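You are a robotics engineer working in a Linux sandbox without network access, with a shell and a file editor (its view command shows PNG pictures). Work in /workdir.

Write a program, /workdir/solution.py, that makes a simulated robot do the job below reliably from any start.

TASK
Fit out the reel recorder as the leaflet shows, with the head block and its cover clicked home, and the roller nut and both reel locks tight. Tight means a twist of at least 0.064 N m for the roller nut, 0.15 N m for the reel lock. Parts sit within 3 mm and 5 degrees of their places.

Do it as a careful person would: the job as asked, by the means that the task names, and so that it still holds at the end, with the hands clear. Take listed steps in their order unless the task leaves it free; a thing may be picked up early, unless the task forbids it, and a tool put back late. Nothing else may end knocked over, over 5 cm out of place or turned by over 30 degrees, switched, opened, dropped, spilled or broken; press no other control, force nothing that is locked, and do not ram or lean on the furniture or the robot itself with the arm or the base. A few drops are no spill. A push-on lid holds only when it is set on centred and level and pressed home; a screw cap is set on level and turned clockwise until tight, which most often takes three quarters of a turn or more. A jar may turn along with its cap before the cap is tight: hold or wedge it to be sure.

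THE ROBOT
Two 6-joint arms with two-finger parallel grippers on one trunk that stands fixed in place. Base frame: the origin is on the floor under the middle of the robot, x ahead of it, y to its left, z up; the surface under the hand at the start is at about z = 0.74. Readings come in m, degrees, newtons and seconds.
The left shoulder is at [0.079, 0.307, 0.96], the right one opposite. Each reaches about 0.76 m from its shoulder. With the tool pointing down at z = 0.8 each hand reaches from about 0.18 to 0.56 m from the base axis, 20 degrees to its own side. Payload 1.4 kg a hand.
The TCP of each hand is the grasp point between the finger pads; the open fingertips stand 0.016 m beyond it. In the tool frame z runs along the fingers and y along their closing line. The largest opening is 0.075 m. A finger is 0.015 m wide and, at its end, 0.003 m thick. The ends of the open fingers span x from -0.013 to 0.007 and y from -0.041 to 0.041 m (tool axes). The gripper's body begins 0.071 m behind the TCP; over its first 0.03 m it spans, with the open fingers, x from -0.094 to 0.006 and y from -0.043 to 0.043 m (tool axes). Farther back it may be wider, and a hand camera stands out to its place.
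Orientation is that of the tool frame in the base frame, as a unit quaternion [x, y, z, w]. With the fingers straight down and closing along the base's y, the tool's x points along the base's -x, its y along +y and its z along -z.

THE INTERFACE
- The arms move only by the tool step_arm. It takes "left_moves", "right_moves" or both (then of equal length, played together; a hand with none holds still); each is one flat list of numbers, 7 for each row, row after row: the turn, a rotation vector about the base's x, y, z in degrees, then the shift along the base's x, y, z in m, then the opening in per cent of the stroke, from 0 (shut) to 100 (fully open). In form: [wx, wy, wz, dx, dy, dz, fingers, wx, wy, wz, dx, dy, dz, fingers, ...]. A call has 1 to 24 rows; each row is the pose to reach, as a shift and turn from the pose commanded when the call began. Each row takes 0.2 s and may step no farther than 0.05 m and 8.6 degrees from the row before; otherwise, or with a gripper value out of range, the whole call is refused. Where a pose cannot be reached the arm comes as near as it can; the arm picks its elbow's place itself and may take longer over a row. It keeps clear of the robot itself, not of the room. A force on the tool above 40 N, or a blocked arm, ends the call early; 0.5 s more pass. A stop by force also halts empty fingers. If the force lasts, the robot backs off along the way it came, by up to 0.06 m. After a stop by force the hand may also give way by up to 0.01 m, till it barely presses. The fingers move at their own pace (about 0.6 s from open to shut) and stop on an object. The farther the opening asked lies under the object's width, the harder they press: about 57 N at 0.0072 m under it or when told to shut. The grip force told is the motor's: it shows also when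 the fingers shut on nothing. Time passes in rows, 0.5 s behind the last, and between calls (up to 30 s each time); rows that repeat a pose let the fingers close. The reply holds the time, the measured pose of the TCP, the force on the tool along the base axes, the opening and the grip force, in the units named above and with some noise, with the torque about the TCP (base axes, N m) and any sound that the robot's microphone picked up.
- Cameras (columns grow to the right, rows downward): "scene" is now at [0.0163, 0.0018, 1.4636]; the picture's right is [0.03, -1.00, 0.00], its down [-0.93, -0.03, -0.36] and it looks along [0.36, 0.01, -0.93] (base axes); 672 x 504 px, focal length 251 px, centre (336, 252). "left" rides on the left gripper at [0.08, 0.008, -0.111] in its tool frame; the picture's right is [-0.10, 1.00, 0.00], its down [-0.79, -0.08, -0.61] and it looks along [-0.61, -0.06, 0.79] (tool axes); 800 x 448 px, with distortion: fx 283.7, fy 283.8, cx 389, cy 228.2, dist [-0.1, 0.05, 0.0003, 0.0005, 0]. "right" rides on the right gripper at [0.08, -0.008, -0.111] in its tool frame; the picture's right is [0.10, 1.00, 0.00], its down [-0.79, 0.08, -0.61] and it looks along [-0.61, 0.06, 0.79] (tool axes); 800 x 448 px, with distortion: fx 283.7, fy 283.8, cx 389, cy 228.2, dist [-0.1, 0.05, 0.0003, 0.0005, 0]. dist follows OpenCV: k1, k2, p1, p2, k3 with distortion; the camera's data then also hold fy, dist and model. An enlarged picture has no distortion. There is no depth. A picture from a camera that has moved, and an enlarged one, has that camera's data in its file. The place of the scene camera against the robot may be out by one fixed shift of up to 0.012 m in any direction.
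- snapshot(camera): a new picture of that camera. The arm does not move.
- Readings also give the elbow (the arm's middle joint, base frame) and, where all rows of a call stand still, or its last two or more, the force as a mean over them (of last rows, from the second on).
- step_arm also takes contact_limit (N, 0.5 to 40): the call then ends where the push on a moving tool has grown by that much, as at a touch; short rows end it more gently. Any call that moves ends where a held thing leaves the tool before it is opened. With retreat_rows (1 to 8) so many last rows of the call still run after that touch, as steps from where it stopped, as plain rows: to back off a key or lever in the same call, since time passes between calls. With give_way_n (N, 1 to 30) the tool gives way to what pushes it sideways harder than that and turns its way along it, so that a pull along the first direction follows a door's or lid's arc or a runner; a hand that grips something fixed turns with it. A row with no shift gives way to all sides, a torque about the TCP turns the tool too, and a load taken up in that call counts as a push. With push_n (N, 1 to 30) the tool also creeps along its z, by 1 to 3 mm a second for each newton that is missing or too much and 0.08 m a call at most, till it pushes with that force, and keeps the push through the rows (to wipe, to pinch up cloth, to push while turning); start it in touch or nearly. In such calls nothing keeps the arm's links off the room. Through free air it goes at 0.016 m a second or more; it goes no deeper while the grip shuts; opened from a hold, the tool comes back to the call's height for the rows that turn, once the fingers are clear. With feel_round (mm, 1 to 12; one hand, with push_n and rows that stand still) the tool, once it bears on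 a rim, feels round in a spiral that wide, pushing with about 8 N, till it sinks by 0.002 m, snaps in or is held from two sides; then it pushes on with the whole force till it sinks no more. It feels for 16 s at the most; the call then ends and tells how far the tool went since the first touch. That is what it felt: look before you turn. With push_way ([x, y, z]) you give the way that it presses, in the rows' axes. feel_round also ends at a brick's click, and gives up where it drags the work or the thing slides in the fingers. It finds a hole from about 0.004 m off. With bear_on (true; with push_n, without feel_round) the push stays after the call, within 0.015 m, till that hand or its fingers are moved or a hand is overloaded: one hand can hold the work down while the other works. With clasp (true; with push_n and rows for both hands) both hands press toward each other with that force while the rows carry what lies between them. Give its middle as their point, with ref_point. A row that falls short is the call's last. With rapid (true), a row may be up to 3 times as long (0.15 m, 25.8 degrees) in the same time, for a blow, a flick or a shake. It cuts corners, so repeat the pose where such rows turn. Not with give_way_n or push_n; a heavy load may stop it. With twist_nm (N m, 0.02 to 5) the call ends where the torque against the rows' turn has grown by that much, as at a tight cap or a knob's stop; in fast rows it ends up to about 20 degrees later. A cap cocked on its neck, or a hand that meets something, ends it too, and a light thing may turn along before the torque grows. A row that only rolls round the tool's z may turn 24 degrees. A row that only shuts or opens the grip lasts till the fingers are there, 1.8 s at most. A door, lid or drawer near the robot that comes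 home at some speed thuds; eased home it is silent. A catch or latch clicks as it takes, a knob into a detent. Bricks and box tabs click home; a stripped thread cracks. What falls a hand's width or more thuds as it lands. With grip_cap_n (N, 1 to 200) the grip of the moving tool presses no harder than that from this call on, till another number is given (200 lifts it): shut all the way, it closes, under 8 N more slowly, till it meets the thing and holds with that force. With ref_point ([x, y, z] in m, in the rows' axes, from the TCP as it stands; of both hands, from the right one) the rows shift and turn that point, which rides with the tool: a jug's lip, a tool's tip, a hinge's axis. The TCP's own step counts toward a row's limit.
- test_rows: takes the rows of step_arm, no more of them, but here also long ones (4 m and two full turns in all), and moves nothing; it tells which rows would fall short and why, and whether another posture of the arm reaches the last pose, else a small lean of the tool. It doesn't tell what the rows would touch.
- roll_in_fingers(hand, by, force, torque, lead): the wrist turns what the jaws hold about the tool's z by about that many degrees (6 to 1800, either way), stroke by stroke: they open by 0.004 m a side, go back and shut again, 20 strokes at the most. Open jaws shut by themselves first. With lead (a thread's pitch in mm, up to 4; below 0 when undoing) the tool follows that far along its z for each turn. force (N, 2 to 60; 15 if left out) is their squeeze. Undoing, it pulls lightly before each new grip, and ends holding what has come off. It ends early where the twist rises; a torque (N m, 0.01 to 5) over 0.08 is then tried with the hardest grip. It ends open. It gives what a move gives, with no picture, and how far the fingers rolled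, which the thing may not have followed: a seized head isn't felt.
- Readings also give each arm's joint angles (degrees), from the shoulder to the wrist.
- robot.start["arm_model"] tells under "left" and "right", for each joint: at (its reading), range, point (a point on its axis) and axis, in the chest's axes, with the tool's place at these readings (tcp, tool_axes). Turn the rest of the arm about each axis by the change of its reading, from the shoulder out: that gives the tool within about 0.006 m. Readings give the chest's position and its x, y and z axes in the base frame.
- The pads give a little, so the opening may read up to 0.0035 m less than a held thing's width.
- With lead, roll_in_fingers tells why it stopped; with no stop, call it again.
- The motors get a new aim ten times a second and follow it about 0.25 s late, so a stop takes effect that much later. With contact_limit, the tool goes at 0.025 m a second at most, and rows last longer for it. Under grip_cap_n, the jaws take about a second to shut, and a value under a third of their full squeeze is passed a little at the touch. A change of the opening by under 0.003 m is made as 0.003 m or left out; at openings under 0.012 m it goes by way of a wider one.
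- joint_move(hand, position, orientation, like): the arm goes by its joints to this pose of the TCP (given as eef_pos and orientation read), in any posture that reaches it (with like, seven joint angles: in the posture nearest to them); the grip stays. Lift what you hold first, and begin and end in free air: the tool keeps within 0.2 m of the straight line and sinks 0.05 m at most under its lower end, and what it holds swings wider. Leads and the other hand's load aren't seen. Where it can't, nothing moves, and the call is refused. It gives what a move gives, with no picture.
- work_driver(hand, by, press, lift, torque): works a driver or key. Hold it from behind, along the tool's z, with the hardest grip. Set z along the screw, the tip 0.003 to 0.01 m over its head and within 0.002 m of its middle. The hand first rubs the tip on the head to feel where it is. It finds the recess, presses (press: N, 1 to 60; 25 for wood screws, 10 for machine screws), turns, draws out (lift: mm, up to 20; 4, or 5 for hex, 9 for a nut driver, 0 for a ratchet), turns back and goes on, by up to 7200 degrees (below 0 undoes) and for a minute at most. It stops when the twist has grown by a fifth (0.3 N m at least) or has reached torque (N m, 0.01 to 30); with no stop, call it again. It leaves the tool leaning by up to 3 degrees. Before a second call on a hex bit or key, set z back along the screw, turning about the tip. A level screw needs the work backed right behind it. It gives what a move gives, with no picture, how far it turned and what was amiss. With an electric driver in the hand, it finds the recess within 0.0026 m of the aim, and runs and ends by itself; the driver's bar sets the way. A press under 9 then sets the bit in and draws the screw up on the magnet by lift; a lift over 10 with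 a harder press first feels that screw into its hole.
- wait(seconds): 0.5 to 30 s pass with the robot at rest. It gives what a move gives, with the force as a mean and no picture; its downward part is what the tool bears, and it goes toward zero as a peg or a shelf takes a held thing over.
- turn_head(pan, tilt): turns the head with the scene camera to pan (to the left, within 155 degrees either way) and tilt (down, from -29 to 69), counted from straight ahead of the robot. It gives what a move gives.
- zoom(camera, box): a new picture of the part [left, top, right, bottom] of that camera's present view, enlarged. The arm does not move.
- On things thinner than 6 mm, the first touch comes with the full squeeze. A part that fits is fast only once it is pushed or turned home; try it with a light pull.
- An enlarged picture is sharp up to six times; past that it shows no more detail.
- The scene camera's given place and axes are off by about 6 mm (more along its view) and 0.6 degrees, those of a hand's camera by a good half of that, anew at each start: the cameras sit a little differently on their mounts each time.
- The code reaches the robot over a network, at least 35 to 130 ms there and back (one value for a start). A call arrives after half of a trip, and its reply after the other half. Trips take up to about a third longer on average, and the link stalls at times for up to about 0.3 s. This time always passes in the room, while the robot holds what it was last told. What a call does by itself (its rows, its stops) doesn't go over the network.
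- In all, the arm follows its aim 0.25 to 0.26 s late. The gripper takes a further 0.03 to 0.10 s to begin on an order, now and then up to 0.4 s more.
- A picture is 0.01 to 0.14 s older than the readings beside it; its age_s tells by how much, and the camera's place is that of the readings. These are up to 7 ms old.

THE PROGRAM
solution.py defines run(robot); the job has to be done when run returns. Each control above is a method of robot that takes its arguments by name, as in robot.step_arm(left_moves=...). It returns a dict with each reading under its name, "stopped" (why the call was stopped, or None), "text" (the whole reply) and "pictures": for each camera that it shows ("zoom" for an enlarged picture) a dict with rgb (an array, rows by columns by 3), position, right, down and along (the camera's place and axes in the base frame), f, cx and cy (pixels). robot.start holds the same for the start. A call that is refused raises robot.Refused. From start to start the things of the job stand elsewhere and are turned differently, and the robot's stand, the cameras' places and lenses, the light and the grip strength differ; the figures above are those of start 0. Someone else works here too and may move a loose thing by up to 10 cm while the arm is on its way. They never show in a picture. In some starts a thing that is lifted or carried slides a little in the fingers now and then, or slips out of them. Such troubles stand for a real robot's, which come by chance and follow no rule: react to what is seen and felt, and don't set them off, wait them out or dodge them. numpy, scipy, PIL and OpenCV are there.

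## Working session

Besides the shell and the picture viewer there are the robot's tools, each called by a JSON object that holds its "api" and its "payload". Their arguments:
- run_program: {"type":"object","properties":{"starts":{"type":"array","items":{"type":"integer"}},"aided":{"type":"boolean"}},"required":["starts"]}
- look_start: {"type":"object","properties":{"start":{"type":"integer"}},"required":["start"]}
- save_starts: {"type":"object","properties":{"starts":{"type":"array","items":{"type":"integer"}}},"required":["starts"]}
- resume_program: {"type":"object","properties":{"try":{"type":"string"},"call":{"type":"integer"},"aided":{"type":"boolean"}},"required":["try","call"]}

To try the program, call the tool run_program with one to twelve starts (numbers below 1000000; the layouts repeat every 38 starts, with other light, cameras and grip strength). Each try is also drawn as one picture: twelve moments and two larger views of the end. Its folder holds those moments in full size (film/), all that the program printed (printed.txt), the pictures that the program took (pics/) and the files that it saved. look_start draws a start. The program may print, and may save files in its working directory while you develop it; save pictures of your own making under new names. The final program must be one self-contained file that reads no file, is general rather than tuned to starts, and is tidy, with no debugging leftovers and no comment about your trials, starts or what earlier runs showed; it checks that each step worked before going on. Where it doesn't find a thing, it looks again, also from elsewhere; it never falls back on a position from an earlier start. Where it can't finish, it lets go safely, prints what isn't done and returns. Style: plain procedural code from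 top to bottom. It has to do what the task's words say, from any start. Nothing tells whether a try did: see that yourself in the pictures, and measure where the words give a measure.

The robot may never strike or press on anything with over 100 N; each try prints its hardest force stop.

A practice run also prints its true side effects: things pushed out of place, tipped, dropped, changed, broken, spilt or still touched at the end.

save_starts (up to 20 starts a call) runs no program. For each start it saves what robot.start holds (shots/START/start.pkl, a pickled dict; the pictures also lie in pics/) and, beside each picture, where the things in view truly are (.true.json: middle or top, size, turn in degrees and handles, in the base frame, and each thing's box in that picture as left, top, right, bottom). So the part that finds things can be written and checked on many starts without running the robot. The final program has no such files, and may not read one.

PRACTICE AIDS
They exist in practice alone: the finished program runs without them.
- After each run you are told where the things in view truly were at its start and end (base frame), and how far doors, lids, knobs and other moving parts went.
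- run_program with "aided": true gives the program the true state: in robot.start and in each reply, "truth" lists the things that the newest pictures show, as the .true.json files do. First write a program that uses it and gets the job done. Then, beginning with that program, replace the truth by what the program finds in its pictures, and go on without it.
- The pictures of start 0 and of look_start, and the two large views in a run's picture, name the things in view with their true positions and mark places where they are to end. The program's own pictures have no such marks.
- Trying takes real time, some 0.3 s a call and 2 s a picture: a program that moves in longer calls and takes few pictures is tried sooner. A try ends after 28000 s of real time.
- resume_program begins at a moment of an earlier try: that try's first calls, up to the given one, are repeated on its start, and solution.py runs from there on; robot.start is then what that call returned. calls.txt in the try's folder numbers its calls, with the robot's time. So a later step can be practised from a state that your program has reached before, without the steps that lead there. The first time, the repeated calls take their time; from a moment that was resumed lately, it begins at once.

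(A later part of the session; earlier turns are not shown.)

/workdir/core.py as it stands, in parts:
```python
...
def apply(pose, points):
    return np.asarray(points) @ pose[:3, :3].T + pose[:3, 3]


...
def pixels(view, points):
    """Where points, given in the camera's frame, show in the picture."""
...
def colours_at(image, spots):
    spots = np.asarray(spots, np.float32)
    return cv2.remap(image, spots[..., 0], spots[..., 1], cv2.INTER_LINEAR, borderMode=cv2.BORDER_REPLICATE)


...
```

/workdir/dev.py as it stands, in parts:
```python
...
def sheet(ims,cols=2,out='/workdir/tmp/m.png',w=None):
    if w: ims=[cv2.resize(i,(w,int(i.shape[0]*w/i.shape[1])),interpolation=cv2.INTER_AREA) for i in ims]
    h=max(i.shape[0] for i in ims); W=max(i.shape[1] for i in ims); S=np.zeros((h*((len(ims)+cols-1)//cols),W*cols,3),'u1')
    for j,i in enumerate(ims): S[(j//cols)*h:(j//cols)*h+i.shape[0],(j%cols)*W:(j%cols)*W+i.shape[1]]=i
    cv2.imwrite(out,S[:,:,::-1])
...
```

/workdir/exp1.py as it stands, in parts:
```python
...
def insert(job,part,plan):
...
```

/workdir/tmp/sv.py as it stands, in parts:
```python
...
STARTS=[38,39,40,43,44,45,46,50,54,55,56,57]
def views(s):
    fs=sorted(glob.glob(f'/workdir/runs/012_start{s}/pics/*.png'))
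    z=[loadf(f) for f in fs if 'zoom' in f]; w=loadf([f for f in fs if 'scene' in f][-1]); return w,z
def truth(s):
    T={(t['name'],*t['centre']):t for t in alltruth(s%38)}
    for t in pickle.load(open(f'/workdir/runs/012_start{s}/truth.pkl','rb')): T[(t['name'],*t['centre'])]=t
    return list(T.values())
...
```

```bash
cd /workdir && cat src/f_looking.py src/g_planning.py
```

```text
# ---------------------------------------------------------------- looking with the hands' cameras

def look(job, arm):
    """A picture from a hand's camera, placed by the present calibration."""
    view = prepare(job.robot.snapshot(camera=arm.hand)["pictures"][arm.hand])
    update_angles(arm, arm.angles, view.pose @ inv(arm.given_mount), 0.12 * DEG)
    view.pose = tool_pose(arm) @ arm.mount
    view.hand = placed(hand_shape(arm.opening), inv(arm.mount))
    return view


def enlarge(job, camera, view, points, most=5.0):
    """An enlarged picture of what lies round these points (base frame)."""
    spots = pixels(view, apply(inv(view.pose), points))
    scale = np.clip(1 / (np.ptp(spots, axis=0) / view.size).max(), 1, most)
    half = view.size / scale / 2
    middle = np.clip((spots.min(0) + spots.max(0)) / 2, half, view.size - half)
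    box = [int(value) for value in (*middle - half, *middle + half)]
    close = prepare(job.robot.zoom(camera=camera, box=box)["pictures"]["zoom"])
    close.pose = view.pose
    return close


def box_corners(kind, spare=0.0):
    half = (kind.half + spare) / MM
    return np.vstack([rectangle(0, 0, *half, z) for z in (-spare / MM, (kind.height + spare) / MM)]) * MM


def fit_mount(arm, view):
    """Finds from the open fingers in a picture where the camera truly sits on the hand."""
    shape, prior = finger_shape(arm.opening), inv(arm.given_mount)
    for seed in ((0, 0, 0), (0, 3, 0), (0, -3, 0), (3, 0, 3), (-3, 0, -3), (3, 0, -3), (-3, 0, 3)):
        fit = refine([view], shape, prior @ shift(*np.array(seed) * MM), [0.004] * 3 + [0.003] * 3, (), (12, 8, 6, 4, 2.5, 1.5, 1), prior)
        if fit.share > arm.mount_share:
            arm.mount, arm.mount_share = inv(fit.pose), fit.share
        if arm.mount_share > 0.9:
            break


def deck_shape(job):
    """The deck with all that has been fitted to it."""
    shape = list(DECK)
    for part in job.parts:
        if part.seated:
            shape += placed(part.kind.shape, part.seat, True)
    return shape


def sight_deck(job, arm, view, reach=0.0, blockers=()):
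    """Fits the deck in a hand's picture; gives its pose in the camera's frame, or None."""
    shape, guess, blockers = deck_shape(job), inv(view.pose) @ job.recorder, view.hand + list(blockers)
    seeds = [guess]
    if reach:
        seeds += scan(view, shape, guess, reach, 0.003, np.arange(-6, 7, 3) * DEG, blockers)
    fits = [refine([view], shape, seed, [0.02] * 3 + [0.06] * 3, blockers, (10, 8, 6, 4, 2.5, 1.5, 1)) for seed in seeds]
    fit = max(fits, key=lambda fit: fit.share)
    note("  deck", arm.hand, round(fit.share, 2), fit.count, tw(inv(guess) @ fit.pose), fit.doubt * [1e3, 1e3, 1e3, 57, 57, 57])  # DEV
    if fit.share < 0.55 or fit.count < 60:
        return None
    job.sightings.append((arm, arm.angles.copy(), fit))
    return fit.pose


def calibrate(job):
    """Fits both arms' joint offsets and sag, and the recorder's place, to all sightings of the deck."""
    spread = np.r_[[0.01, 0.01, 2 * DEG], 2 * ([1.5 * DEG] * 6 + [0.001, 0.001, 0.006])]

    def use(values):
        x, y, yaw = job.surveyed + values[:3] * spread[:3]
        job.recorder = upright(x, y, job.table + DECK_HEIGHT, yaw)
        for arm, own in zip(job.arms, (values * spread)[3:].reshape(2, 9)):
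            arm.offsets, arm.sag = own[:6], own[6:]

    def misses(values):
        use(values)
        found = [to_twist(inv(tool_pose(arm, angles)) @ job.recorder @ inv(arm.mount @ fit.pose))
                 / np.hypot([0.001] * 3 + [0.3 * DEG] * 3, fit.doubt[[0, 0, 2, 3, 3, 5]]) for arm, angles, fit in job.sightings]
        return np.concatenate(found + [values])

    job.calibration = least_squares(misses, job.calibration, loss="soft_l1", f_scale=2.0, max_nfev=8).x
    use(job.calibration)


def fit_part(view, kind, guess, spread, blockers, reach, yaws=(0.0,)):
    """The best fit of a part near a guess, both in the camera's frame."""
    seeds = [guess] + scan(view, kind.shape, guess, reach, max(0.0007, reach / 12), yaws, blockers)
    spread = [*spread[:5], spread[5] if kind.period else 1e-4]
    fits = [refine([view], kind.shape, seed, spread, blockers, (4, 3, 2, 1.5, 1, 0.6, 0.4)) for seed in seeds]
    return max(fits, key=lambda fit: fit.share)


# ---------------------------------------------------------------- keeping clear of things

def box_points(low, high, spacing):
    """Points on the faces of a box (mm)."""
    ticks = [np.linspace(a, b, max(2, math.ceil((b - a) / spacing) + 1)) for a, b in zip(low, high)]
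    points = np.stack(np.meshgrid(*ticks), -1).reshape(-1, 3)
    return points[((points == low) | (points == high)).any(1)] * MM


BODY_POINTS = np.vstack([box_points((-96, -56, -120), (10, 56, -69), 40), box_points((60, -28, -142), (108, 28, -88), 30),
                         box_points((-84, -40, -280), (-4, 40, -160), 80)])


def finger_points(opening):
    levels = np.array(FINGER[::-1], float)
    points = []
    for z in (15, 7, -1, -10, -20, -32, -50):
        front, back, thick = (np.interp(z, levels[:, 0], levels[:, column]) for column in (1, 2, 3))
        for x, out in ((front, 0), (back, 0), ((front + back) / 2, 0), (front, thick), (back, thick)):
            points += [(x, side * (opening / MM / 2 + out), z) for side in (-1, 1)]
    return np.array(points) * MM


def obstacle(pose, half_x, half_y, height, rounded=False):
    return inv(pose @ shift(0, 0, height / 2)), np.array([half_x, half_y, height / 2]), rounded


def obstacles(job, but=None):
    lean_back = math.acos(LEAFLET_HEIGHT / LEAFLET_SIZE[1])
    found = [obstacle(job.recorder @ shift(0, -0.002, -DECK_HEIGHT), 0.153, 0.115, DECK_HEIGHT),
             obstacle(job.leaflet @ turn("x", -lean_back) @ shift(0, 0.025, -0.01), 0.218, 0.035, LEAFLET_SIZE[1] + 0.025),
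             obstacle(job.leaflet @ shift(0, 0.13, 0), 0.215, 0.07, 0.2)]
    found += [obstacle(job.recorder @ shift(x * MM, y * MM, 0), radius * MM, radius * MM, top * MM, True) for x, y, radius, top in POSTS]
    for part in job.parts:
        if part is not but and part.pose is not None:
            spare = 0.0 if part.seated else 0.004
            found.append(obstacle(part.pose, *part.kind.half + spare, part.kind.height, part.kind.half[0] == part.kind.half[1]))
    return found


def clearance(points, things):
    """The least distance from each set of points to any obstacle, up to 0.03 m."""
    least = np.full(points.shape[:-2], 0.03)
    low, high = points.min(-2), points.max(-2)
    for into, half, rounded in things:
        middle = -into[:3, 3] @ into[:3, :3]
        near = norm(np.clip(middle, low, high) - middle, axis=-1) < norm(half) + 0.03
        local = np.abs(apply(into, points[near]))
        if rounded:
            local[..., 0], local[..., 1] = np.hypot(local[..., 0], local[..., 1]), 0
        over = local - half
        distance = norm(np.maximum(over, 0), axis=-1) + np.minimum(over.max(-1), 0)
        least[near] = np.minimum(least[near], distance.min(-1, initial=0.03))
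    return least


def carried(poses, points):
    return points @ np.swapaxes(poses[..., :3, :3], -1, -2) + poses[..., None, :3, 3]


def joint_room(arm, angles):
    """How far each set of angles is from the nearest limit or from a straight elbow."""
    room = np.minimum(angles - arm.limits[0], arm.limits[1] - angles).min(-1)
    return np.minimum(room, np.minimum(angles[..., 2], (angles + arm.offsets)[..., 2]) - LEAST_BEND)


def pose_costs(job, arm, poses, opening, things, rise):
    """How awkward it is to bring the tool down to each of these poses from so much higher."""
    angles = angles_for(arm, poses)
    room = np.minimum(joint_room(arm, angles), joint_room(arm, angles_for(arm, shift(0, 0, rise) @ poses)))
    costs = np.where(room > 3 * DEG, 3 * np.exp(-room / (10 * DEG)) + 0.3 * angles[..., 5] ** 2 + 2 * angles[..., 4] ** 2, np.inf)
    fine = np.isfinite(costs)
    body = carried(poses[fine], BODY_POINTS)
    body_room = np.minimum(clearance(body, things), body[..., 2].min(-1, initial=9) - job.table) - 0.002
    room = np.minimum(clearance(carried(poses[fine], finger_points(opening)), things) + 0.004, body_room / 2 + 0.002)
    costs[fine] += np.where(room > 0.004, 8 * np.exp(-(room - 0.004) / 0.003), 30 + (0.004 - room) * 3000)
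    return costs


# ---------------------------------------------------------------- choosing how to hold a part

def hold_pose(kind, heading_angle, pitch):
    """The tool in a part's frame: the closing line level, the finger tips just above the part's foot."""
    tool = turn("z", heading_angle - math.pi / 2) @ turn("y", math.pi - pitch)
    tips = apply(tool, [(x * MM, 0, z * MM) for z, front, back, _ in FINGER[:2] for x in (front, back)])
    pinch = apply(tool, [-1.5 * MM, 0, 9 * MM])
    return shift(-pinch[0], -pinch[1], max(0.0025, kind.height - 0.02) - tips[:, 2].min()) @ tool


def holds_of(kind):
    turns = (0, math.pi) if kind.period > math.pi else (0,)
    sways = (0, -15 * DEG, 15 * DEG) if kind.half[0] > 0.05 else (0,)
    return [SimpleNamespace(tool=hold_pose(kind, angle + extra + sway, pitch), width=width, pitch=pitch,
                            opening=min(STROKE, width + 0.018), cost=5 * pitch + 4 * pitch ** 2 + abs(sway) + 10 * width)
            for angle, width in kind.grips for extra in turns for sway in sways for pitch in np.arange(0, 55, 6) * DEG]


def look_alikes(pose, period):
    return pose @ axis_turns(2, np.arange(0, 2 * math.pi - 0.01, period or 15 * DEG))


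def hold_costs(job, part, holds, poses, rise):
    """Costs by arm, hold and part pose."""
    things = obstacles(job, part)
    return np.array([[pose_costs(job, arm, poses @ hold.tool, hold.opening, things, rise) for hold in holds] for arm in job.arms])


def seat_options(job, part):
    """The poses in which a part may go onto its seat, and a cost for those that differ from the leaflet's."""
    poses = look_alikes(job.recorder @ part.seat, 0 if part.kind.half[0] == part.kind.half[1] else part.kind.period)
    period = part.kind.period or 1e-9
    return poses, np.array([4.0 * (abs(wrap(heading(inv(poses[0]) @ pose), period)) > 0.01) for pose in poses])


def free_spots(job, part):
    """Clear places on the table, amid the things that stood on it at the start."""
    ticks = np.arange(-0.4, 0.41, 0.035)
    spots = np.stack(np.meshgrid(ticks, ticks), -1).reshape(-1, 2) + job.recorder[:2, 3]
    spots = spots[(spots @ job.ground[:, :2].T + job.ground[:, 2]).max(1) < 0.01]
    poses = np.array([upright(x, y, job.table) for x, y in spots])
    radius = part.kind.half.max() / MM
    rings = np.vstack([circle(0, 0, radius * share, 8, 16) for share in (0.1, 0.55, 1)]) * MM
    poses = poses[clearance(carried(poses, rings), obstacles(job, part)) > 0.02]
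    return poses[np.argsort(norm(poses[:, :2, 3] - [0.3, 0], axis=1))[:50]]


def plan_move(job, part):
    """Chooses arm and hold; and a stop on the table where no hold reaches both part and seat well."""
    holds = holds_of(part.kind)
    own = np.array([hold.cost for hold in holds])
    lying = look_alikes(part.pose, part.kind.period)
    seats, unlike = seat_options(job, part)
    taking = hold_costs(job, part, holds, lying, 0.03)
    seating = (hold_costs(job, part, holds, seats, 0.035) + unlike).min(2) + own * (3 if part.torque else 1)
    total = taking.min(2) + seating
    side, number = np.unravel_index(total.argmin(), total.shape)
    cost, stop = total[side, number], None
    spots = free_spots(job, part) if cost > RELAY_COST + seating.min() else []
    for spot in spots:
        turned = look_alikes(spot, 30 * DEG)
        there = hold_costs(job, part, holds, turned, 0.03)
        alike = round(part.kind.period / (30 * DEG)) or 1
        there = there.reshape(*there.shape[:2], -1, alike).min(2)
        bringing = there + (taking.min(2) + own / 2)[..., None]
        relays = bringing + (there + seating[..., None]).min((0, 1)) + RELAY_COST + norm(spot[:2, 3] - part.pose[:2, 3])
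        if relays.min() < cost:
            side, number, index = np.unravel_index(relays.argmin(), relays.shape)
            cost, stop = relays.min(), turned[index]
    return SimpleNamespace(arm=job.arms[side], hold=holds[number], pose=lying[taking[side, number].argmin()], stop=stop, cost=cost)


# ---------------------------------------------------------------- travelling

def way_up(arm, pose, height, inward):
    """Angles that lead from a pose up to a height, and then toward the arm's own foot."""
    back = np.r_[arm.base[:2] - pose[:2, 3], 0]
    top = np.array([0, 0, max(0.0, height - pose[2, 3])])
    steps = [top * part for part in (0.25, 0.5, 0.75, 1)] + [top + back * min(inward / norm(back), 0.4)]
    return within_reach(arm, np.array([shift(*step) @ pose for step in steps]), 2 * LEAST_BEND)


def travel(job, arm, goal):
    """Goes up, across and down to a pose, by the first way that is clear."""
    things, here, end = obstacles(job, arm.held), tool_pose(arm), within_reach(arm, goal, LEAST_BEND)
    points = np.vstack([BODY_POINTS, finger_points(arm.opening)])
    if arm.held:
        points = np.vstack([points, apply(arm.holding, box_points((*-arm.held.kind.half / MM, 0), (*arm.held.kind.half / MM, 5), 25))])
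    best = None
    for height, inward in ((0, 0), (0.17, 0), (0.2, 0), (0.19, 0.06), (0.23, 0.12), (0.28, 0.18)):
        up, down = way_up(arm, here, job.table + height, inward), way_up(arm, goal, job.table + height, inward)
        path = np.vstack([up, np.linspace(up[-1], down[-1], 24), down[::-1], end])
        cloud = carried(tool_pose(arm, path), points)
        room = np.minimum(clearance(cloud, things), cloud[..., 2].min(1) - job.table)
        margin = room[5:-5].min() - min(0.025, room[0], room[-1]) if height == 0 else room[3:-4].min() - 0.02
        if best is None or margin > best[0]:
            best = margin, path
        if margin > -0.002:
            break
    note("travel", arm.hand, height, inward, round(best[0], 3), end / DEG)  # DEV
    return follow(job, arm, best[1], hold=2)


def park(job, arm):
    side = 1 if arm.hand == "left" else -1
    goal = shift(*arm.base[:2], job.table + 0.25) @ turn("z", side * 75 * DEG) @ shift(0.22, 0, 0) @ turn("y", math.pi)
    if norm(gap(tool_pose(arm), goal)[:3]) > 0.04:
        travel(job, arm, goal)
```

```bash
cd /workdir && cat exp1.py exp2.py devlib.txt dev.py build.py tmp/sv.py solution.py | grep -v '^$' | head -700
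```

```text
import sys; sys.path.insert(0,'/workdir')
from core import *
def spin_like(pose,like,period):
    """pose turned about its own z so as to be nearest to like"""
    a=heading(inv(pose)@like)
    return pose@turn('z',a if not period else a-wrap(a,period))
def see_lying(job,arm,part,reach):
    view=look(job,arm); close=enlarge(job,arm.hand,view,apply(part.pose,box_corners(part.kind,reach+0.004)))
    yaws=np.arange(-6,7,3)*DEG if part.kind.period else (0,)
    f=fit_part(close,part.kind,inv(view.pose)@part.pose,[.01,.01,.004,.015,.015,.06],view.hand,reach,yaws)
    P=view.pose@f.pose; note('  lying',part.name,round(f.share,2),f.count,tw(inv(part.pose)@P),'z',P[2,3])
    part.pose=upright(*P[:3,3],heading(P))
def see_held(job,arm,view,spread=(.003,.001,.003,.03,.06,.03)):
    k=arm.held.kind; close=enlarge(job,arm.hand,view,apply(tool_pose(arm)@arm.holding,box_corners(k,0.006)))
    f=fit_part(close,k,inv(arm.mount)@arm.holding,[.003,.003,.003,.05,.05,.05],view.hand,0.003)
    H=arm.mount@f.pose; note('  held',round(f.share,2),f.count,tw(inv(arm.holding)@H),f.doubt*[1e3,1e3,1e3,57,57,57]); arm.holding=H
def calib(job,arm):
    c=job.recorder[:2,3]; d=c-arm.base[:2]; az=math.atan2(d[1],d[0]); r=min(norm(d)-0.03,0.42)
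    for k,(dr,roll,pitch) in enumerate(((0,0,0),(-.06,60,0),(0,-50,10),(-.03,0,25))):
        G=shift(*arm.base[:2],0.92)@turn('z',az)@shift(r+dr,0,0)@turn('z',roll*DEG)@turn('y',math.pi-pitch*DEG)
        travel(job,arm,G); rest(job); v=look(job,arm)
        if arm.mount_share<0.9: fit_mount(arm,v); v.pose=tool_pose(arm)@arm.mount
        sight_deck(job,arm,v,0.03 if k<2 else 0.012); calibrate(job)
    note('calib',arm.hand,arm.offsets/DEG,arm.sag*1000,arm.mount_share,tw(job.recorder))
def pick(job,part,plan,force=30):
    arm,hold=plan.arm,plan.hold; part.pose=plan.pose
    for o in job.arms:
        if o is not arm: park(job,o)
    arm.fingers=100*hold.opening/STROKE; ride=inv(hold.tool); yaw=(2 if part.kind.period else 6)*DEG
    travel(job,arm,shift(0,0,0.05)@part.pose@hold.tool); rest(job)
    see_lying(job,arm,part,0.02)
    G=shift(0,0,part.kind.height+0.003)@part.pose
    straight(job,arm,G@hold.tool); settle(job,arm,G,ride,(.002,.003,1.5*DEG,yaw)); see_lying(job,arm,part,0.004)
    straight(job,arm,part.pose@hold.tool,0.008); settle(job,arm,part.pose,ride,(.0015,.0015,1.5*DEG,yaw))
    grip(job,arm,0,grip_cap_n=force); rest(job); trace(job,arm,'gripped'); note('grip force',job.reply[arm.hand+'_grip_force'])
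    arm.held=part; arm.holding=inv(hold.tool); arm.holding[:3,3]=(inv(tool_pose(arm))@part.pose)[:3,3]*[1,0,1]
    straight(job,arm,shift(0,0,0.03)@part.pose@hold.tool); rest(job); see_held(job,arm,look(job,arm))
def see_both(job,arm,part,spin,cal=False):
    v=look(job,arm); see_held(job,arm,v)
    D=sight_deck(job,arm,v,0,placed([solid([box_corners(part.kind,0.001)/MM],None)],inv(arm.mount)@arm.holding,True))
    if cal: calibrate(job); v.pose=tool_pose(arm)@arm.mount
    else: job.sightings.pop()
    S=v.pose@D@spin; note('  part rel seat',tw(inv(S)@tool_pose(arm)@arm.holding)); return S
def height(arm,S): return (inv(S)@tool_pose(arm)@arm.holding)[2,3]
def insert(job,part,plan):
    arm,hold=plan.arm,plan.hold
    seats,unlike=seat_options(job,part)
    c=pose_costs(job,arm,seats@hold.tool,hold.opening,obstacles(job,part),0.035)+unlike; spin=inv(job.recorder)@seats[c.argmin()]
    up=part.pin-part.seat[2,3]; yaw=(0.5 if part.name.startswith('head') else 6)*DEG
    travel(job,arm,job.recorder@spin@shift(0,0,up+0.025)@inv(arm.holding)); rest(job)
    S=see_both(job,arm,part,spin,True); fix=np.zeros(3)
    for attempt in range(4):
        straight(job,arm,S@shift(0,0,up+0.006)@inv(arm.holding),0.008)
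        for k in range(4):
            E=shift(*fix)@S@shift(0,0,up); way=jacobian(arm,arm.angles,E[:3,3])[:3,1]; slant=way[:2]/way[2]
            n=settle(job,arm,shift(*slant*0.005,0.005)@E,arm.holding,(0.0004,0.002,1.2*DEG,yaw),slant)
            if k and n==0: break
            S=see_both(job,arm,part,spin)
        q=arm.angles.copy(); q[1]+=(height(arm,S)-up+0.005)/-way[2]; follow(job,arm,[q],0.003,hold=2); rel(job,arm,S,'dipped')
        if height(arm,S)>up-0.002: press(job,arm,4,arm.holding[:3,3]); rel(job,arm,S,'pressed')
        if height(arm,S)<up-0.002: break
        S=see_both(job,arm,part,spin); err=height(arm,S)-up; note('CONTACT',part.name,'too high by',err*1000,'call',job.robot.n)
        ray=(tool_pose(arm)@arm.holding)[:3,3]-(tool_pose(arm)@arm.mount)[:3,3]; fix=ray/ray[2]*err
    else: return S,spin,False
    G=S@turn('z',heading(inv(S)@tool_pose(arm)@arm.holding)*(yaw>0.02))@inv(arm.holding)
    straight(job,arm,shift(0,0,-0.001)@G,0.004); rel(job,arm,S,'down')
    return S,spin,True
def rel(job,arm,S,tag):
    trace(job,arm,tag); note('  =>',tag,tw(inv(S)@tool_pose(arm)@arm.holding))
def setup(robot):
    robot=Counter(robot); job=aided_job(robot,robot.start,robot.start['truth'])
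    job.leaflet=shift(0.05,0,0)@job.leaflet
    for a in job.arms: fit_mount(a,prepare(robot.start['pictures'][a.hand]))
    return job
def release(job,arm,part,S):
    grip(job,arm,arm.opening+0.012); rel(job,arm,S,'opened')
    arm.held=None; part.seated=True; part.pose=S
    straight(job,arm,shift(0,0,0.035)@tool_pose(arm),0.01); rest(job); rel(job,arm,S,'lifted')
    v=look(job,arm); enlarge(job,arm.hand,v,apply(S,box_corners(part.kind,0.015)))
def truth_of(job,part):
    job.robot.snapshot(camera='scene'); T=[t for t in job.robot.truth if NAMES.get(t['name'],t['name'])==part.name]
    rec=[t for t in job.robot.truth if t['name']=='reel recorder'][0]; R=upright(*rec['centre'][:2],0.81,rec['yaw']*DEG)
    for t in T: note('TRUTH',part.name,apply(inv(R),t['centre'])*1000,t['yaw']-rec['yaw'],t['tilt'],t['foot_top_z'],{k:v for k,v in t.items() if k not in('name','centre','size','yaw','tilt','foot_top_z','box')})
import sys; sys.path.insert(0,'/workdir')
from exp1 import *
def part_pose(arm): return tool_pose(arm)@arm.holding
def feel_in(job,arm,S,up,first=-0.0015,steps=7,wide=0.0025,load=3.0):
    start=arm.angles.copy(); slopes=jacobian(arm,start,part_pose(arm)[:3,3])[:3]
    across=slopes[:,0]/norm(slopes[:,0]); out=np.array([across[1],-across[0],0]); drag=0.5; touch=None
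    for step in range(-1,steps):
        miss=S[:3,3]-part_pose(arm)[:3,3]; side=0 if step<0 else (-1)**step
        aim,sense=start.copy(),np.array([side,1.,0,0,0,0]); aim[[0,1,3]]=arm.angles[[0,1,3]]
        aim[0]+=abs(side)*(miss@across+side*wide)/norm(slopes[:,0])
        ahead=miss@out+first+0.0008*step
        if step>0 and ahead>0.0002:
            aim[3]+=ahead/(slopes[:,3]@out); sense[3]=np.sign(slopes[:,3]@out); aim[1]-=(aim[3]-arm.angles[3])*slopes[2,3]/slopes[2,1]
        aim+=bearing(arm,start,side*drag*across-[0,0,load])+lead_for(start,sense)
        send(job,arm,list(np.linspace(arm.aim,aim,5)[1:])+[aim])
        d=part_pose(arm)[:3,3]-S[:3,3]; note('  feel',step,'out %.1f across %.1f h %.1f drag %.1f'%(d@out*1e3,d@across*1e3,(d[2]-up)*1e3,drag))
        touch=d[2] if touch is None else touch
        if d[2]<max(up-0.004,touch-0.0025): return True
        if side: drag=float(np.clip(drag+150*(wide-side*d@across),0,4))
    return False
def insert2(job,part,plan,bias=(0,0)):
    arm,hold=plan.arm,plan.hold
    seats,unlike=seat_options(job,part)
    c=pose_costs(job,arm,seats@hold.tool,hold.opening,obstacles(job,part),0.035)+unlike; spin=inv(job.recorder)@seats[c.argmin()]
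    up=part.pin-part.seat[2,3]; yaw=(0.7 if part.name.startswith('head') else 6)*DEG
    travel(job,arm,job.recorder@spin@shift(0,0,up+0.025)@inv(arm.holding)); rest(job)
    S=see2(job,arm,part,spin,job.recorder@spin,True)
    for attempt,first in enumerate((-0.0015,-0.0035,0,-0.005)):
        straight(job,arm,S@shift(0,0,up+0.006)@inv(arm.holding),0.008); rest(job)
        S=see2(job,arm,part,spin,S); B=shift(*bias,0)@S
        E=B@shift(0,0,up); J=jacobian(arm,arm.angles,E[:3,3])[:3]; way=J[:,1]; slant=way[:2]/way[2]; out=np.array([J[1,0],-J[0,0],0])/norm(J[:,0])
        settle(job,arm,shift(*slant*0.004,0.004)@shift(*out*first)@E,arm.holding,(0.0008,0.002,1.2*DEG,yaw),slant)
        q=arm.angles.copy(); q[1]+=(height(arm,S)-up+0.001)/-way[2]; follow(job,arm,[q],0.003,hold=1); rel(job,arm,S,'dipped')
        if feel_in(job,arm,B,up,first): break
        S=see2(job,arm,part,spin,S); note('CONTACT',part.name,'too high by',(height(arm,S)-up)*1000,'call',job.robot.n)
    else: return S,spin,False
    note('ENTERED',part.name,attempt,tw(inv(S)@part_pose(arm)))
    return S,spin,True
def see2(job,arm,part,spin,S,cal=False):
    v=look(job,arm); see_held(job,arm,v)
    D=sight_deck(job,arm,v,0,placed([solid([box_corners(part.kind,0.001)/MM],None)] if part.kind.half[0]<0.05 else part.kind.shape,inv(arm.mount)@arm.holding,True))
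    if D is None: return S
    if cal: calibrate(job); v.pose=tool_pose(arm)@arm.mount
    else: job.sightings.pop()
    S=v.pose@D@spin; note('  part rel seat',tw(inv(S)@tool_pose(arm)@arm.holding)); return S
def push_home(job,arm,part,S,spin):
    P=part_pose(arm); G=upright(*P[:2,3],S[2,3],heading(S) if part.name.startswith('head') else heading(P))
    straight(job,arm,G@inv(arm.holding),0.004,down=2); rel(job,arm,S,'down')
    q=angles_for(arm,G@inv(arm.holding)); click=part.name.startswith('head')
    if click: grip(job,arm,0,grip_cap_n=200)
    for F in (8,14,20,26,32):
        b=bearing(arm,q,[0,0,-F]); aim=q+b+lead_for(q,np.clip(b*JOINT_STIFFNESS/0.3,-1,1))
        send(job,arm,list(np.linspace(arm.aim,aim,4)[1:])+[aim]*2); rel(job,arm,S,f'press {F}')
        if 'snap' in job.reply['text'] or not click and height(arm,S)<0.001: break
    send(job,arm,list(np.linspace(arm.aim,q,4)[1:])+[q]); rel(job,arm,S,'eased')
    S=see2(job,arm,part,spin,S); note('SEATED',part.name,'call',job.robot.n,tw(inv(S)@part_pose(arm)))
    return S
def stroke_range(job,arm,part,P,tool,opening):
    psi=np.arange(-180,180,5)*DEG
    c=pose_costs(job,arm,P@axis_turns(2,psi)@tool,opening,obstacles(job,part),0.012); ok=c<12
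    best=(0,0)
    for i in range(len(psi)):
        n=0
        while n<40 and ok[(i-n)%len(psi)] and (n==0 or abs(angles_for(arm,P@turn('z',psi[i]-n*5*DEG)@tool)[5]-angles_for(arm,P@turn('z',psi[i]-(n-1)*5*DEG)@tool)[5])<0.5): n+=1
        best=max(best,(n,i))
    return psi[best[1]],(best[0]-1)*5*DEG
def swing(job,arm,P,tool,a,b,drop=0,**o):
    t=np.linspace(0,1,int(abs(a-b)/(5*DEG))+2)[1:]
    poses=np.array([shift(0,0,-drop*k)@P@turn('z',a+(b-a)*k)@tool for k in t])
    return follow(job,arm,angles_for(arm,poses),0.035,**o)
def screw(job,arm,part,S,hold,twist,force,most=24):
    P=part_pose(arm); P=upright(*P[:3,3],heading(P)); tool=inv(P)@tool_pose(arm); tool=frame(hold.tool[:3,:3],tool[:3,3])
    a,span=stroke_range(job,arm,part,P,tool,part.kind.grips[0][1]+0.012); note('stroke range',a/DEG,span/DEG)
    now=wrap(0-(a-span/2))+a-span/2; total=0
    for k in range(most):
        b=a-span; drop=part.lead*MM*(now-b)/(2*math.pi)
        done=swing(job,arm,P,tool,now,b,drop,down=2 if k<2 else 0,twist_nm=twist)
        end=b+wrap(heading(inv(P@turn('z',b))@tool_pose(arm)@inv(tool))); total+=now-end
        note('STROKE',k,done,'turned %.0f total %.0f'%((now-end)/DEG,total/DEG),tw(inv(S)@tool_pose(arm)@inv(tool))[:5],job.reply[arm.hand+'_ft_torque'],job.reply['stopped'],'heard' in job.reply['text'] and job.reply['text'].split('heard')[1][:30])
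        P=shift(0,0,-part.lead*MM*(now-end)/(2*math.pi))@P
        if k%2==0 or not done: truth_of(job,part)
        if not done and now-end<15*DEG: break
        q=arm.angles.copy(); arm.fingers=100*(part.kind.grips[0][1]+0.012)/STROKE; send(job,arm,[q]*3)
        swing(job,arm,P,tool,end,a); now=a
        n=settle(job,arm,P@turn('z',a),inv(tool),(0.002,0.002,2*DEG,10*DEG))
        arm.fingers=0; send(job,arm,[arm.angles]*5,grip_cap_n=force); note('  regrip',n,tw(inv(P@turn('z',a))@tool_pose(arm)@inv(tool)),arm.opening,job.reply[arm.hand+'_grip_force'])
import time, pickle, os
np.set_printoptions(precision=2,suppress=True,linewidth=200)
_LOG=[None]
def tw(M):
    t=to_twist(M); return np.r_[t[:3]*1000,t[3:]/DEG]
def note(*a):
    if os.environ.get('NOTE_STDOUT'): print(*a); return
    if _LOG[0] is None: _LOG[0]=open('log.txt','w',buffering=1)
    print(*a,file=_LOG[0])
def trace(job,arm,tag,n=0,options=None):
    r=job.reply; h=arm.hand; p=tool_pose(arm)
    extra=''
    if r['stopped'] or options or 'sound' in r['text'] or tag!='send': extra=' '.join(l for l in r['text'].split('\n') if not l.startswith(('left_','right_','chest','head pan','clock')))[:420]
    note(f"[{getattr(job.robot,'n',0)} t{r['clock']:.0f} {h[0]} {tag}{n}] p {p[:3,3]*1000} lag {(arm.aim-arm.angles)/DEG} F {r[h+'_ft_force']} op {arm.opening*1000:.1f}",options or '',extra)
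class Counter:
    def __init__(s,robot): s.r=robot; s.n=0; s.pics=0; s.start=robot.start; s.Refused=robot.Refused; s.truth=robot.start.get('truth')
    def __getattr__(s,name):
        f=getattr(s.r,name)
        def g(**k):
            s.n+=1; r=f(**k)
            if r.get('pictures'): s.pics+=1; note(f'  pic {s.pics} (call {s.n})',name,k)
            if r.get('truth'): s.truth=r['truth']
            return r
        return g
NAMES={'rubber pinch roller':'pinch roller','red tape reel':'red reel','empty blue reel':'blue reel'}
def true_things(truth):
    out=[]
    for t in truth:
        n=NAMES.get(t['name'],t['name'])
        if n in KINDS:
            P=upright(*t['centre'][:2],t['foot_top_z'][0],t['yaw']*DEG)
            if n=='head block': P=P@shift(0,0.001,0)
            out.append((n,P))
    return out
def aided_job(robot,start,truth):
    job=SimpleNamespace(robot=robot,reply=start,arms=[make_arm(start,h) for h in HANDS],table=0.74,sightings=[],calibration=np.zeros(21),parts=[])
    rec=[t for t in truth if t['name']=='reel recorder'][0]
    job.surveyed=np.array([*rec['centre'][:2],rec['yaw']*DEG]); job.recorder=upright(*rec['centre'][:2],0.81,rec['yaw']*DEG)
    job.leaflet=upright(rec['centre'][0]+0.215,rec['centre'][1],0.74,-math.pi/2)
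    T=true_things(truth)
    for name,seat,pin,lead,torque in STEPS:
        S=shift(*np.array(seat)*MM); c=[i for i,t in enumerate(T) if t[0]==name]
        P=T.pop(min(c,key=lambda i:norm((T[i][1]-job.recorder@S)[:2,3])))[1] if c else None
        job.parts.append(SimpleNamespace(name=name,kind=KINDS[name],seat=S,pin=pin*MM,lead=lead,torque=torque,pose=P,seated=False))
    pts=[p.pose[:2,3] for p in job.parts if p.pose is not None]+list(apply(job.recorder,rectangle(0,0,153,112,0)*MM)[:,:2])
    job.ground=ConvexHull(pts).equations
    return job
import sys,glob,json,pickle,time
sys.path.insert(0,'/workdir')
from core import *
np.set_printoptions(precision=2,suppress=True,linewidth=200)
def rundir(run):
    a=str(run).split('_'); return sorted(glob.glob(f'/workdir/runs/{int(a[0]):03d}_start'+(a[1] if len(a)>1 else '*')))[0]
def loadf(f):
    c=json.load(open(f[:-4]+'.json')); c['rgb']=cv2.imread(f)[:,:,::-1].copy(); v=prepare(c); v.raw=c['rgb']; v.file=f; return v
def load(run,n): return loadf(glob.glob(f'{rundir(run)}/pics/{n:03d}_*.png')[0])
def draw(view,shape,pose,blockers=(),im=None,col=(255,0,0),sp=3):
    im=np.clip(view.rgb,0,255).astype('u1') if im is None else im
    e=outline(view,shape,pose,blockers,sp)
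    for u,n in zip(e.spots,e.normals): cv2.circle(im,(int(u[0]*16),int(u[1]*16)),10,col,-1,cv2.LINE_AA,4)
    return im
def sheet(ims,cols=2,out='/workdir/tmp/m.png',w=None):
    if w: ims=[cv2.resize(i,(w,int(i.shape[0]*w/i.shape[1])),interpolation=cv2.INTER_AREA) for i in ims]
    h=max(i.shape[0] for i in ims); W=max(i.shape[1] for i in ims); S=np.zeros((h*((len(ims)+cols-1)//cols),W*cols,3),'u1')
    for j,i in enumerate(ims): S[(j//cols)*h:(j//cols)*h+i.shape[0],(j%cols)*W:(j%cols)*W+i.shape[1]]=i
    cv2.imwrite(out,S[:,:,::-1])
def tw(M):
    t=to_twist(M); return np.r_[t[:3]*1000,t[3:]/DEG]
def readpose(r,h): return frame(Rotation.from_quat(r[h+'_orientation']).as_matrix(),r[h+'_eef_pos'])
def picmap(run):
    d=rundir(run); files=[f for f in sorted(glob.glob(d+'/pics/*.png'),key=lambda f:int(f.split('/')[-1].split('_')[0])) if '/000_' not in f]
    calls=[int(l.split()[0]) for l in open(d+'/calls.txt') if l.split()[-1] in('snapshot','zoom')]
    return dict(zip(calls[::-1],files[::-1]))
def loadc(run,c): return loadf(picmap(run)[c])
import glob,sys,re
src=''.join(open(f).read() for f in sorted(glob.glob('/workdir/src/*.py')))
dev=src+open('/workdir/devlib.txt').read()
open('/workdir/core.py','w').write(dev)
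mode=sys.argv[1] if len(sys.argv)>1 else ''
if mode=='dev': open('/workdir/solution.py','w').write(dev)
if mode=='final': open('/workdir/solution.py','w').write(''.join(l for l in src.splitlines(True) if not l.rstrip().endswith('# DEV')))
import sys,os; sys.path.insert(0,'/workdir'); sys.path.insert(0,'/workdir/tmp')
from t2 import *
STARTS=[38,39,40,43,44,45,46,50,54,55,56,57]
def views(s):
    fs=sorted(glob.glob(f'/workdir/runs/012_start{s}/pics/*.png'))
    z=[loadf(f) for f in fs if 'zoom' in f]; w=loadf([f for f in fs if 'scene' in f][-1]); return w,z
def truth(s):
    T={(t['name'],*t['centre']):t for t in alltruth(s%38)}
    for t in pickle.load(open(f'/workdir/runs/012_start{s}/truth.pkl','rb')): T[(t['name'],*t['centre'])]=t
    return list(T.values())
if __name__=='__main__':
    sheet([views(s)[0].raw for s in STARTS],4,w=480)
import sys; sys.path.insert(0,'/workdir')
from exp2 import *
def run(robot):
    robot=Counter(robot); start=robot.start
    job=SimpleNamespace(robot=robot,reply=start,arms=[make_arm(start,h) for h in HANDS],table=0.74)
    for arm in job.arms:
        side=1 if arm.hand=='left' else -1
        goal=shift(*arm.base[:2],job.table+0.25)@turn("z",side*75*DEG)@shift(0.22,0,0)@turn("y",math.pi)
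        follow(job,arm,[within_reach(arm,goal,LEAST_BEND)])
    r=robot.turn_head(pan=7,tilt=58); note(list(r.keys()),list(r.get('pictures',{}).keys()))
    view=prepare(robot.snapshot(camera='scene')['pictures']['scene'])
    pickle.dump(robot.truth,open('truth.pkl','wb'))
    for x in (0.24,0.45,0.66):
        for y in (-0.44,-0.1,0.24,0.58):
            enlarge(job,'scene',view,rectangle(x,y,0.115,0.18,0.745))
```

```bash
cd /workdir && cat tmp/t2.py; python3 - <<'E'
import sys; sys.path.insert(0,'/workdir/tmp')
from sv import *
for t in truth(38): print({k:v for k,v in t.items() if k!='box'})
E
```

```text
import sys,os; sys.path.insert(0,'/workdir'); os.environ['NOTE_STDOUT']='1'
from dev import *
def alltruth(i):
    T={}
    for f in glob.glob(f'/workdir/shots/{i}/pics/*.true.json'):
        for t in json.load(open(f))['things']: T[(t['name'],*t['centre'])]=t
    return list(T.values())
if __name__=='__main__':
  for i in range(20):
    s=pickle.load(open(f'shots/{i}/start.pkl','rb')); job=aided_job(None,s,alltruth(i)); o=[]; t=time.time()
    for p in job.parts:
        if p.pose is None: continue
        txt=p.name.split()[-1 if p.name[0] in 'hr' and p.name!='red reel' else 0][:3]
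        for k in range(3):
            pl=plan_move(job,p); txt+=f" {pl.arm.hand[0]}{pl.hold.pitch/DEG:.0f}:{pl.cost:.0f}"
            if pl.stop is None: break
            p.pose=pl.stop; txt+='>'
        p.pose=job.recorder@p.seat; p.seated=True; o.append(txt)
    print(i,'|'.join(o),round(time.time()-t,1))
{'name': 'reel recorder', 'centre': [0.416, 0.049, 0.79], 'size': [0.306, 0.224, 0.101], 'yaw': -8.0, 'tilt': 0, 'foot_top_z': [0.74, 0.841]}
{'name': 'guide roller', 'centre': [0.553, 0.243, 0.748], 'size': [0.023, 0.022, 0.016], 'yaw': -3.0, 'tilt': 0, 'foot_top_z': [0.74, 0.756]}
{'name': 'guide roller', 'centre': [0.387, -0.423, 0.748], 'size': [0.023, 0.022, 0.016], 'yaw': -52.0, 'tilt': 0, 'foot_top_z': [0.74, 0.756]}
{'name': 'rubber pinch roller', 'centre': [0.453, 0.251, 0.746], 'size': [0.029, 0.028, 0.012], 'yaw': 64.0, 'tilt': 0, 'foot_top_z': [0.74, 0.752]}
{'name': 'red tape reel', 'centre': [0.393, -0.19, 0.746], 'size': [0.127, 0.127, 0.012], 'yaw': -130.0, 'tilt': 0, 'foot_top_z': [0.74, 0.752]}
{'name': 'empty blue reel', 'centre': [0.629, 0.41, 0.746], 'size': [0.127, 0.127, 0.012], 'yaw': -160.0, 'tilt': 0, 'foot_top_z': [0.74, 0.752]}
{'name': 'head block', 'centre': [0.484, 0.422, 0.749], 'size': [0.06, 0.026, 0.019], 'yaw': 107.0, 'tilt': 0, 'foot_top_z': [0.74, 0.759]}
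{'name': 'head cover', 'centre': [0.451, -0.344, 0.756], 'size': [0.079, 0.041, 0.032], 'yaw': -54.0, 'tilt': 0, 'foot_top_z': [0.74, 0.772]}
{'name': 'roller nut', 'centre': [0.473, -0.45, 0.747], 'size': [0.021, 0.02, 0.014], 'yaw': 74.0, 'tilt': 0, 'foot_top_z': [0.74, 0.754]}
{'name': 'reel lock', 'centre': [0.315, 0.295, 0.749], 'size': [0.03, 0.029, 0.018], 'yaw': 107.0, 'tilt': 0, 'foot_top_z': [0.74, 0.758]}
{'name': 'reel lock', 'centre': [0.534, -0.177, 0.749], 'size': [0.03, 0.029, 0.018], 'yaw': -104.0, 'tilt': 0, 'foot_top_z': [0.74, 0.758]}
```

View /workdir/runs/012_start38/pics/005_scene.png

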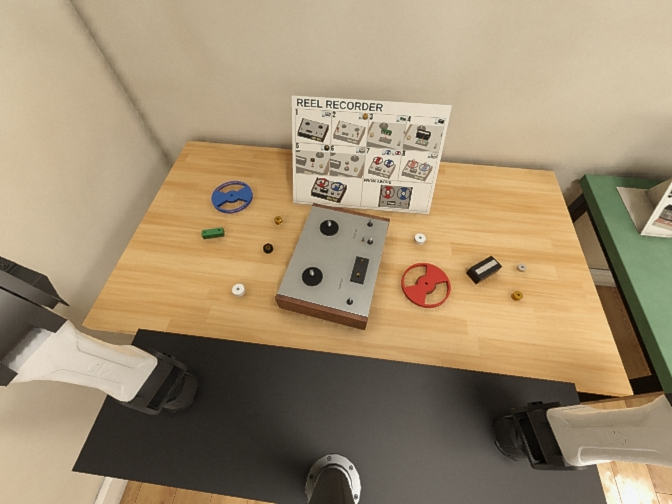

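```bash
cd /workdir && cat > tmp/sv2.py <<'E'
from sv import *
def top_view(views,z,low=(0.12,-0.66),high=(0.9,0.8),cell=0.001):
    xs=np.arange(low[0],high[0],cell); ys=np.arange(low[1],high[1],cell)
    P=np.stack([*np.meshgrid(xs,ys,indexing='ij'),np.full((len(xs),len(ys)),z)],-1)
    out=np.zeros(P.shape[:2]+(3,),np.float32)
    for v in views:
        s=pixels(v,apply(inv(v.pose),P)); ok=(s>1).all(-1)&(s<v.size-2).all(-1)
        out[ok]=colours_at(v.rgb,s)[ok]
    return out
if __name__=='__main__':
    ims=[]
    for s in STARTS[:6]:
        w,z=views(s); ims.append(top_view([w]+z,0.755)[::-1,::-1].astype('u1'))
    print([v.focal[0] for v in z],w.focal)
    sheet(ims,2,w=1000)
E
cd tmp && time python3 sv2.py
```

```text
[np.float64(1094.9), np.float64(1227.2), np.float64(1205.1), np.float64(1124.3), np.float64(1291.1), np.float64(1431.8), np.float64(1407.7), np.float64(1321.6), np.float64(1495.7), np.float64(1642.3), np.float64(1606.9), np.float64(1522.9)] [332.4 332.4]
real	0m7.197s
user	0m7.357s
sys	0m0.384s
```

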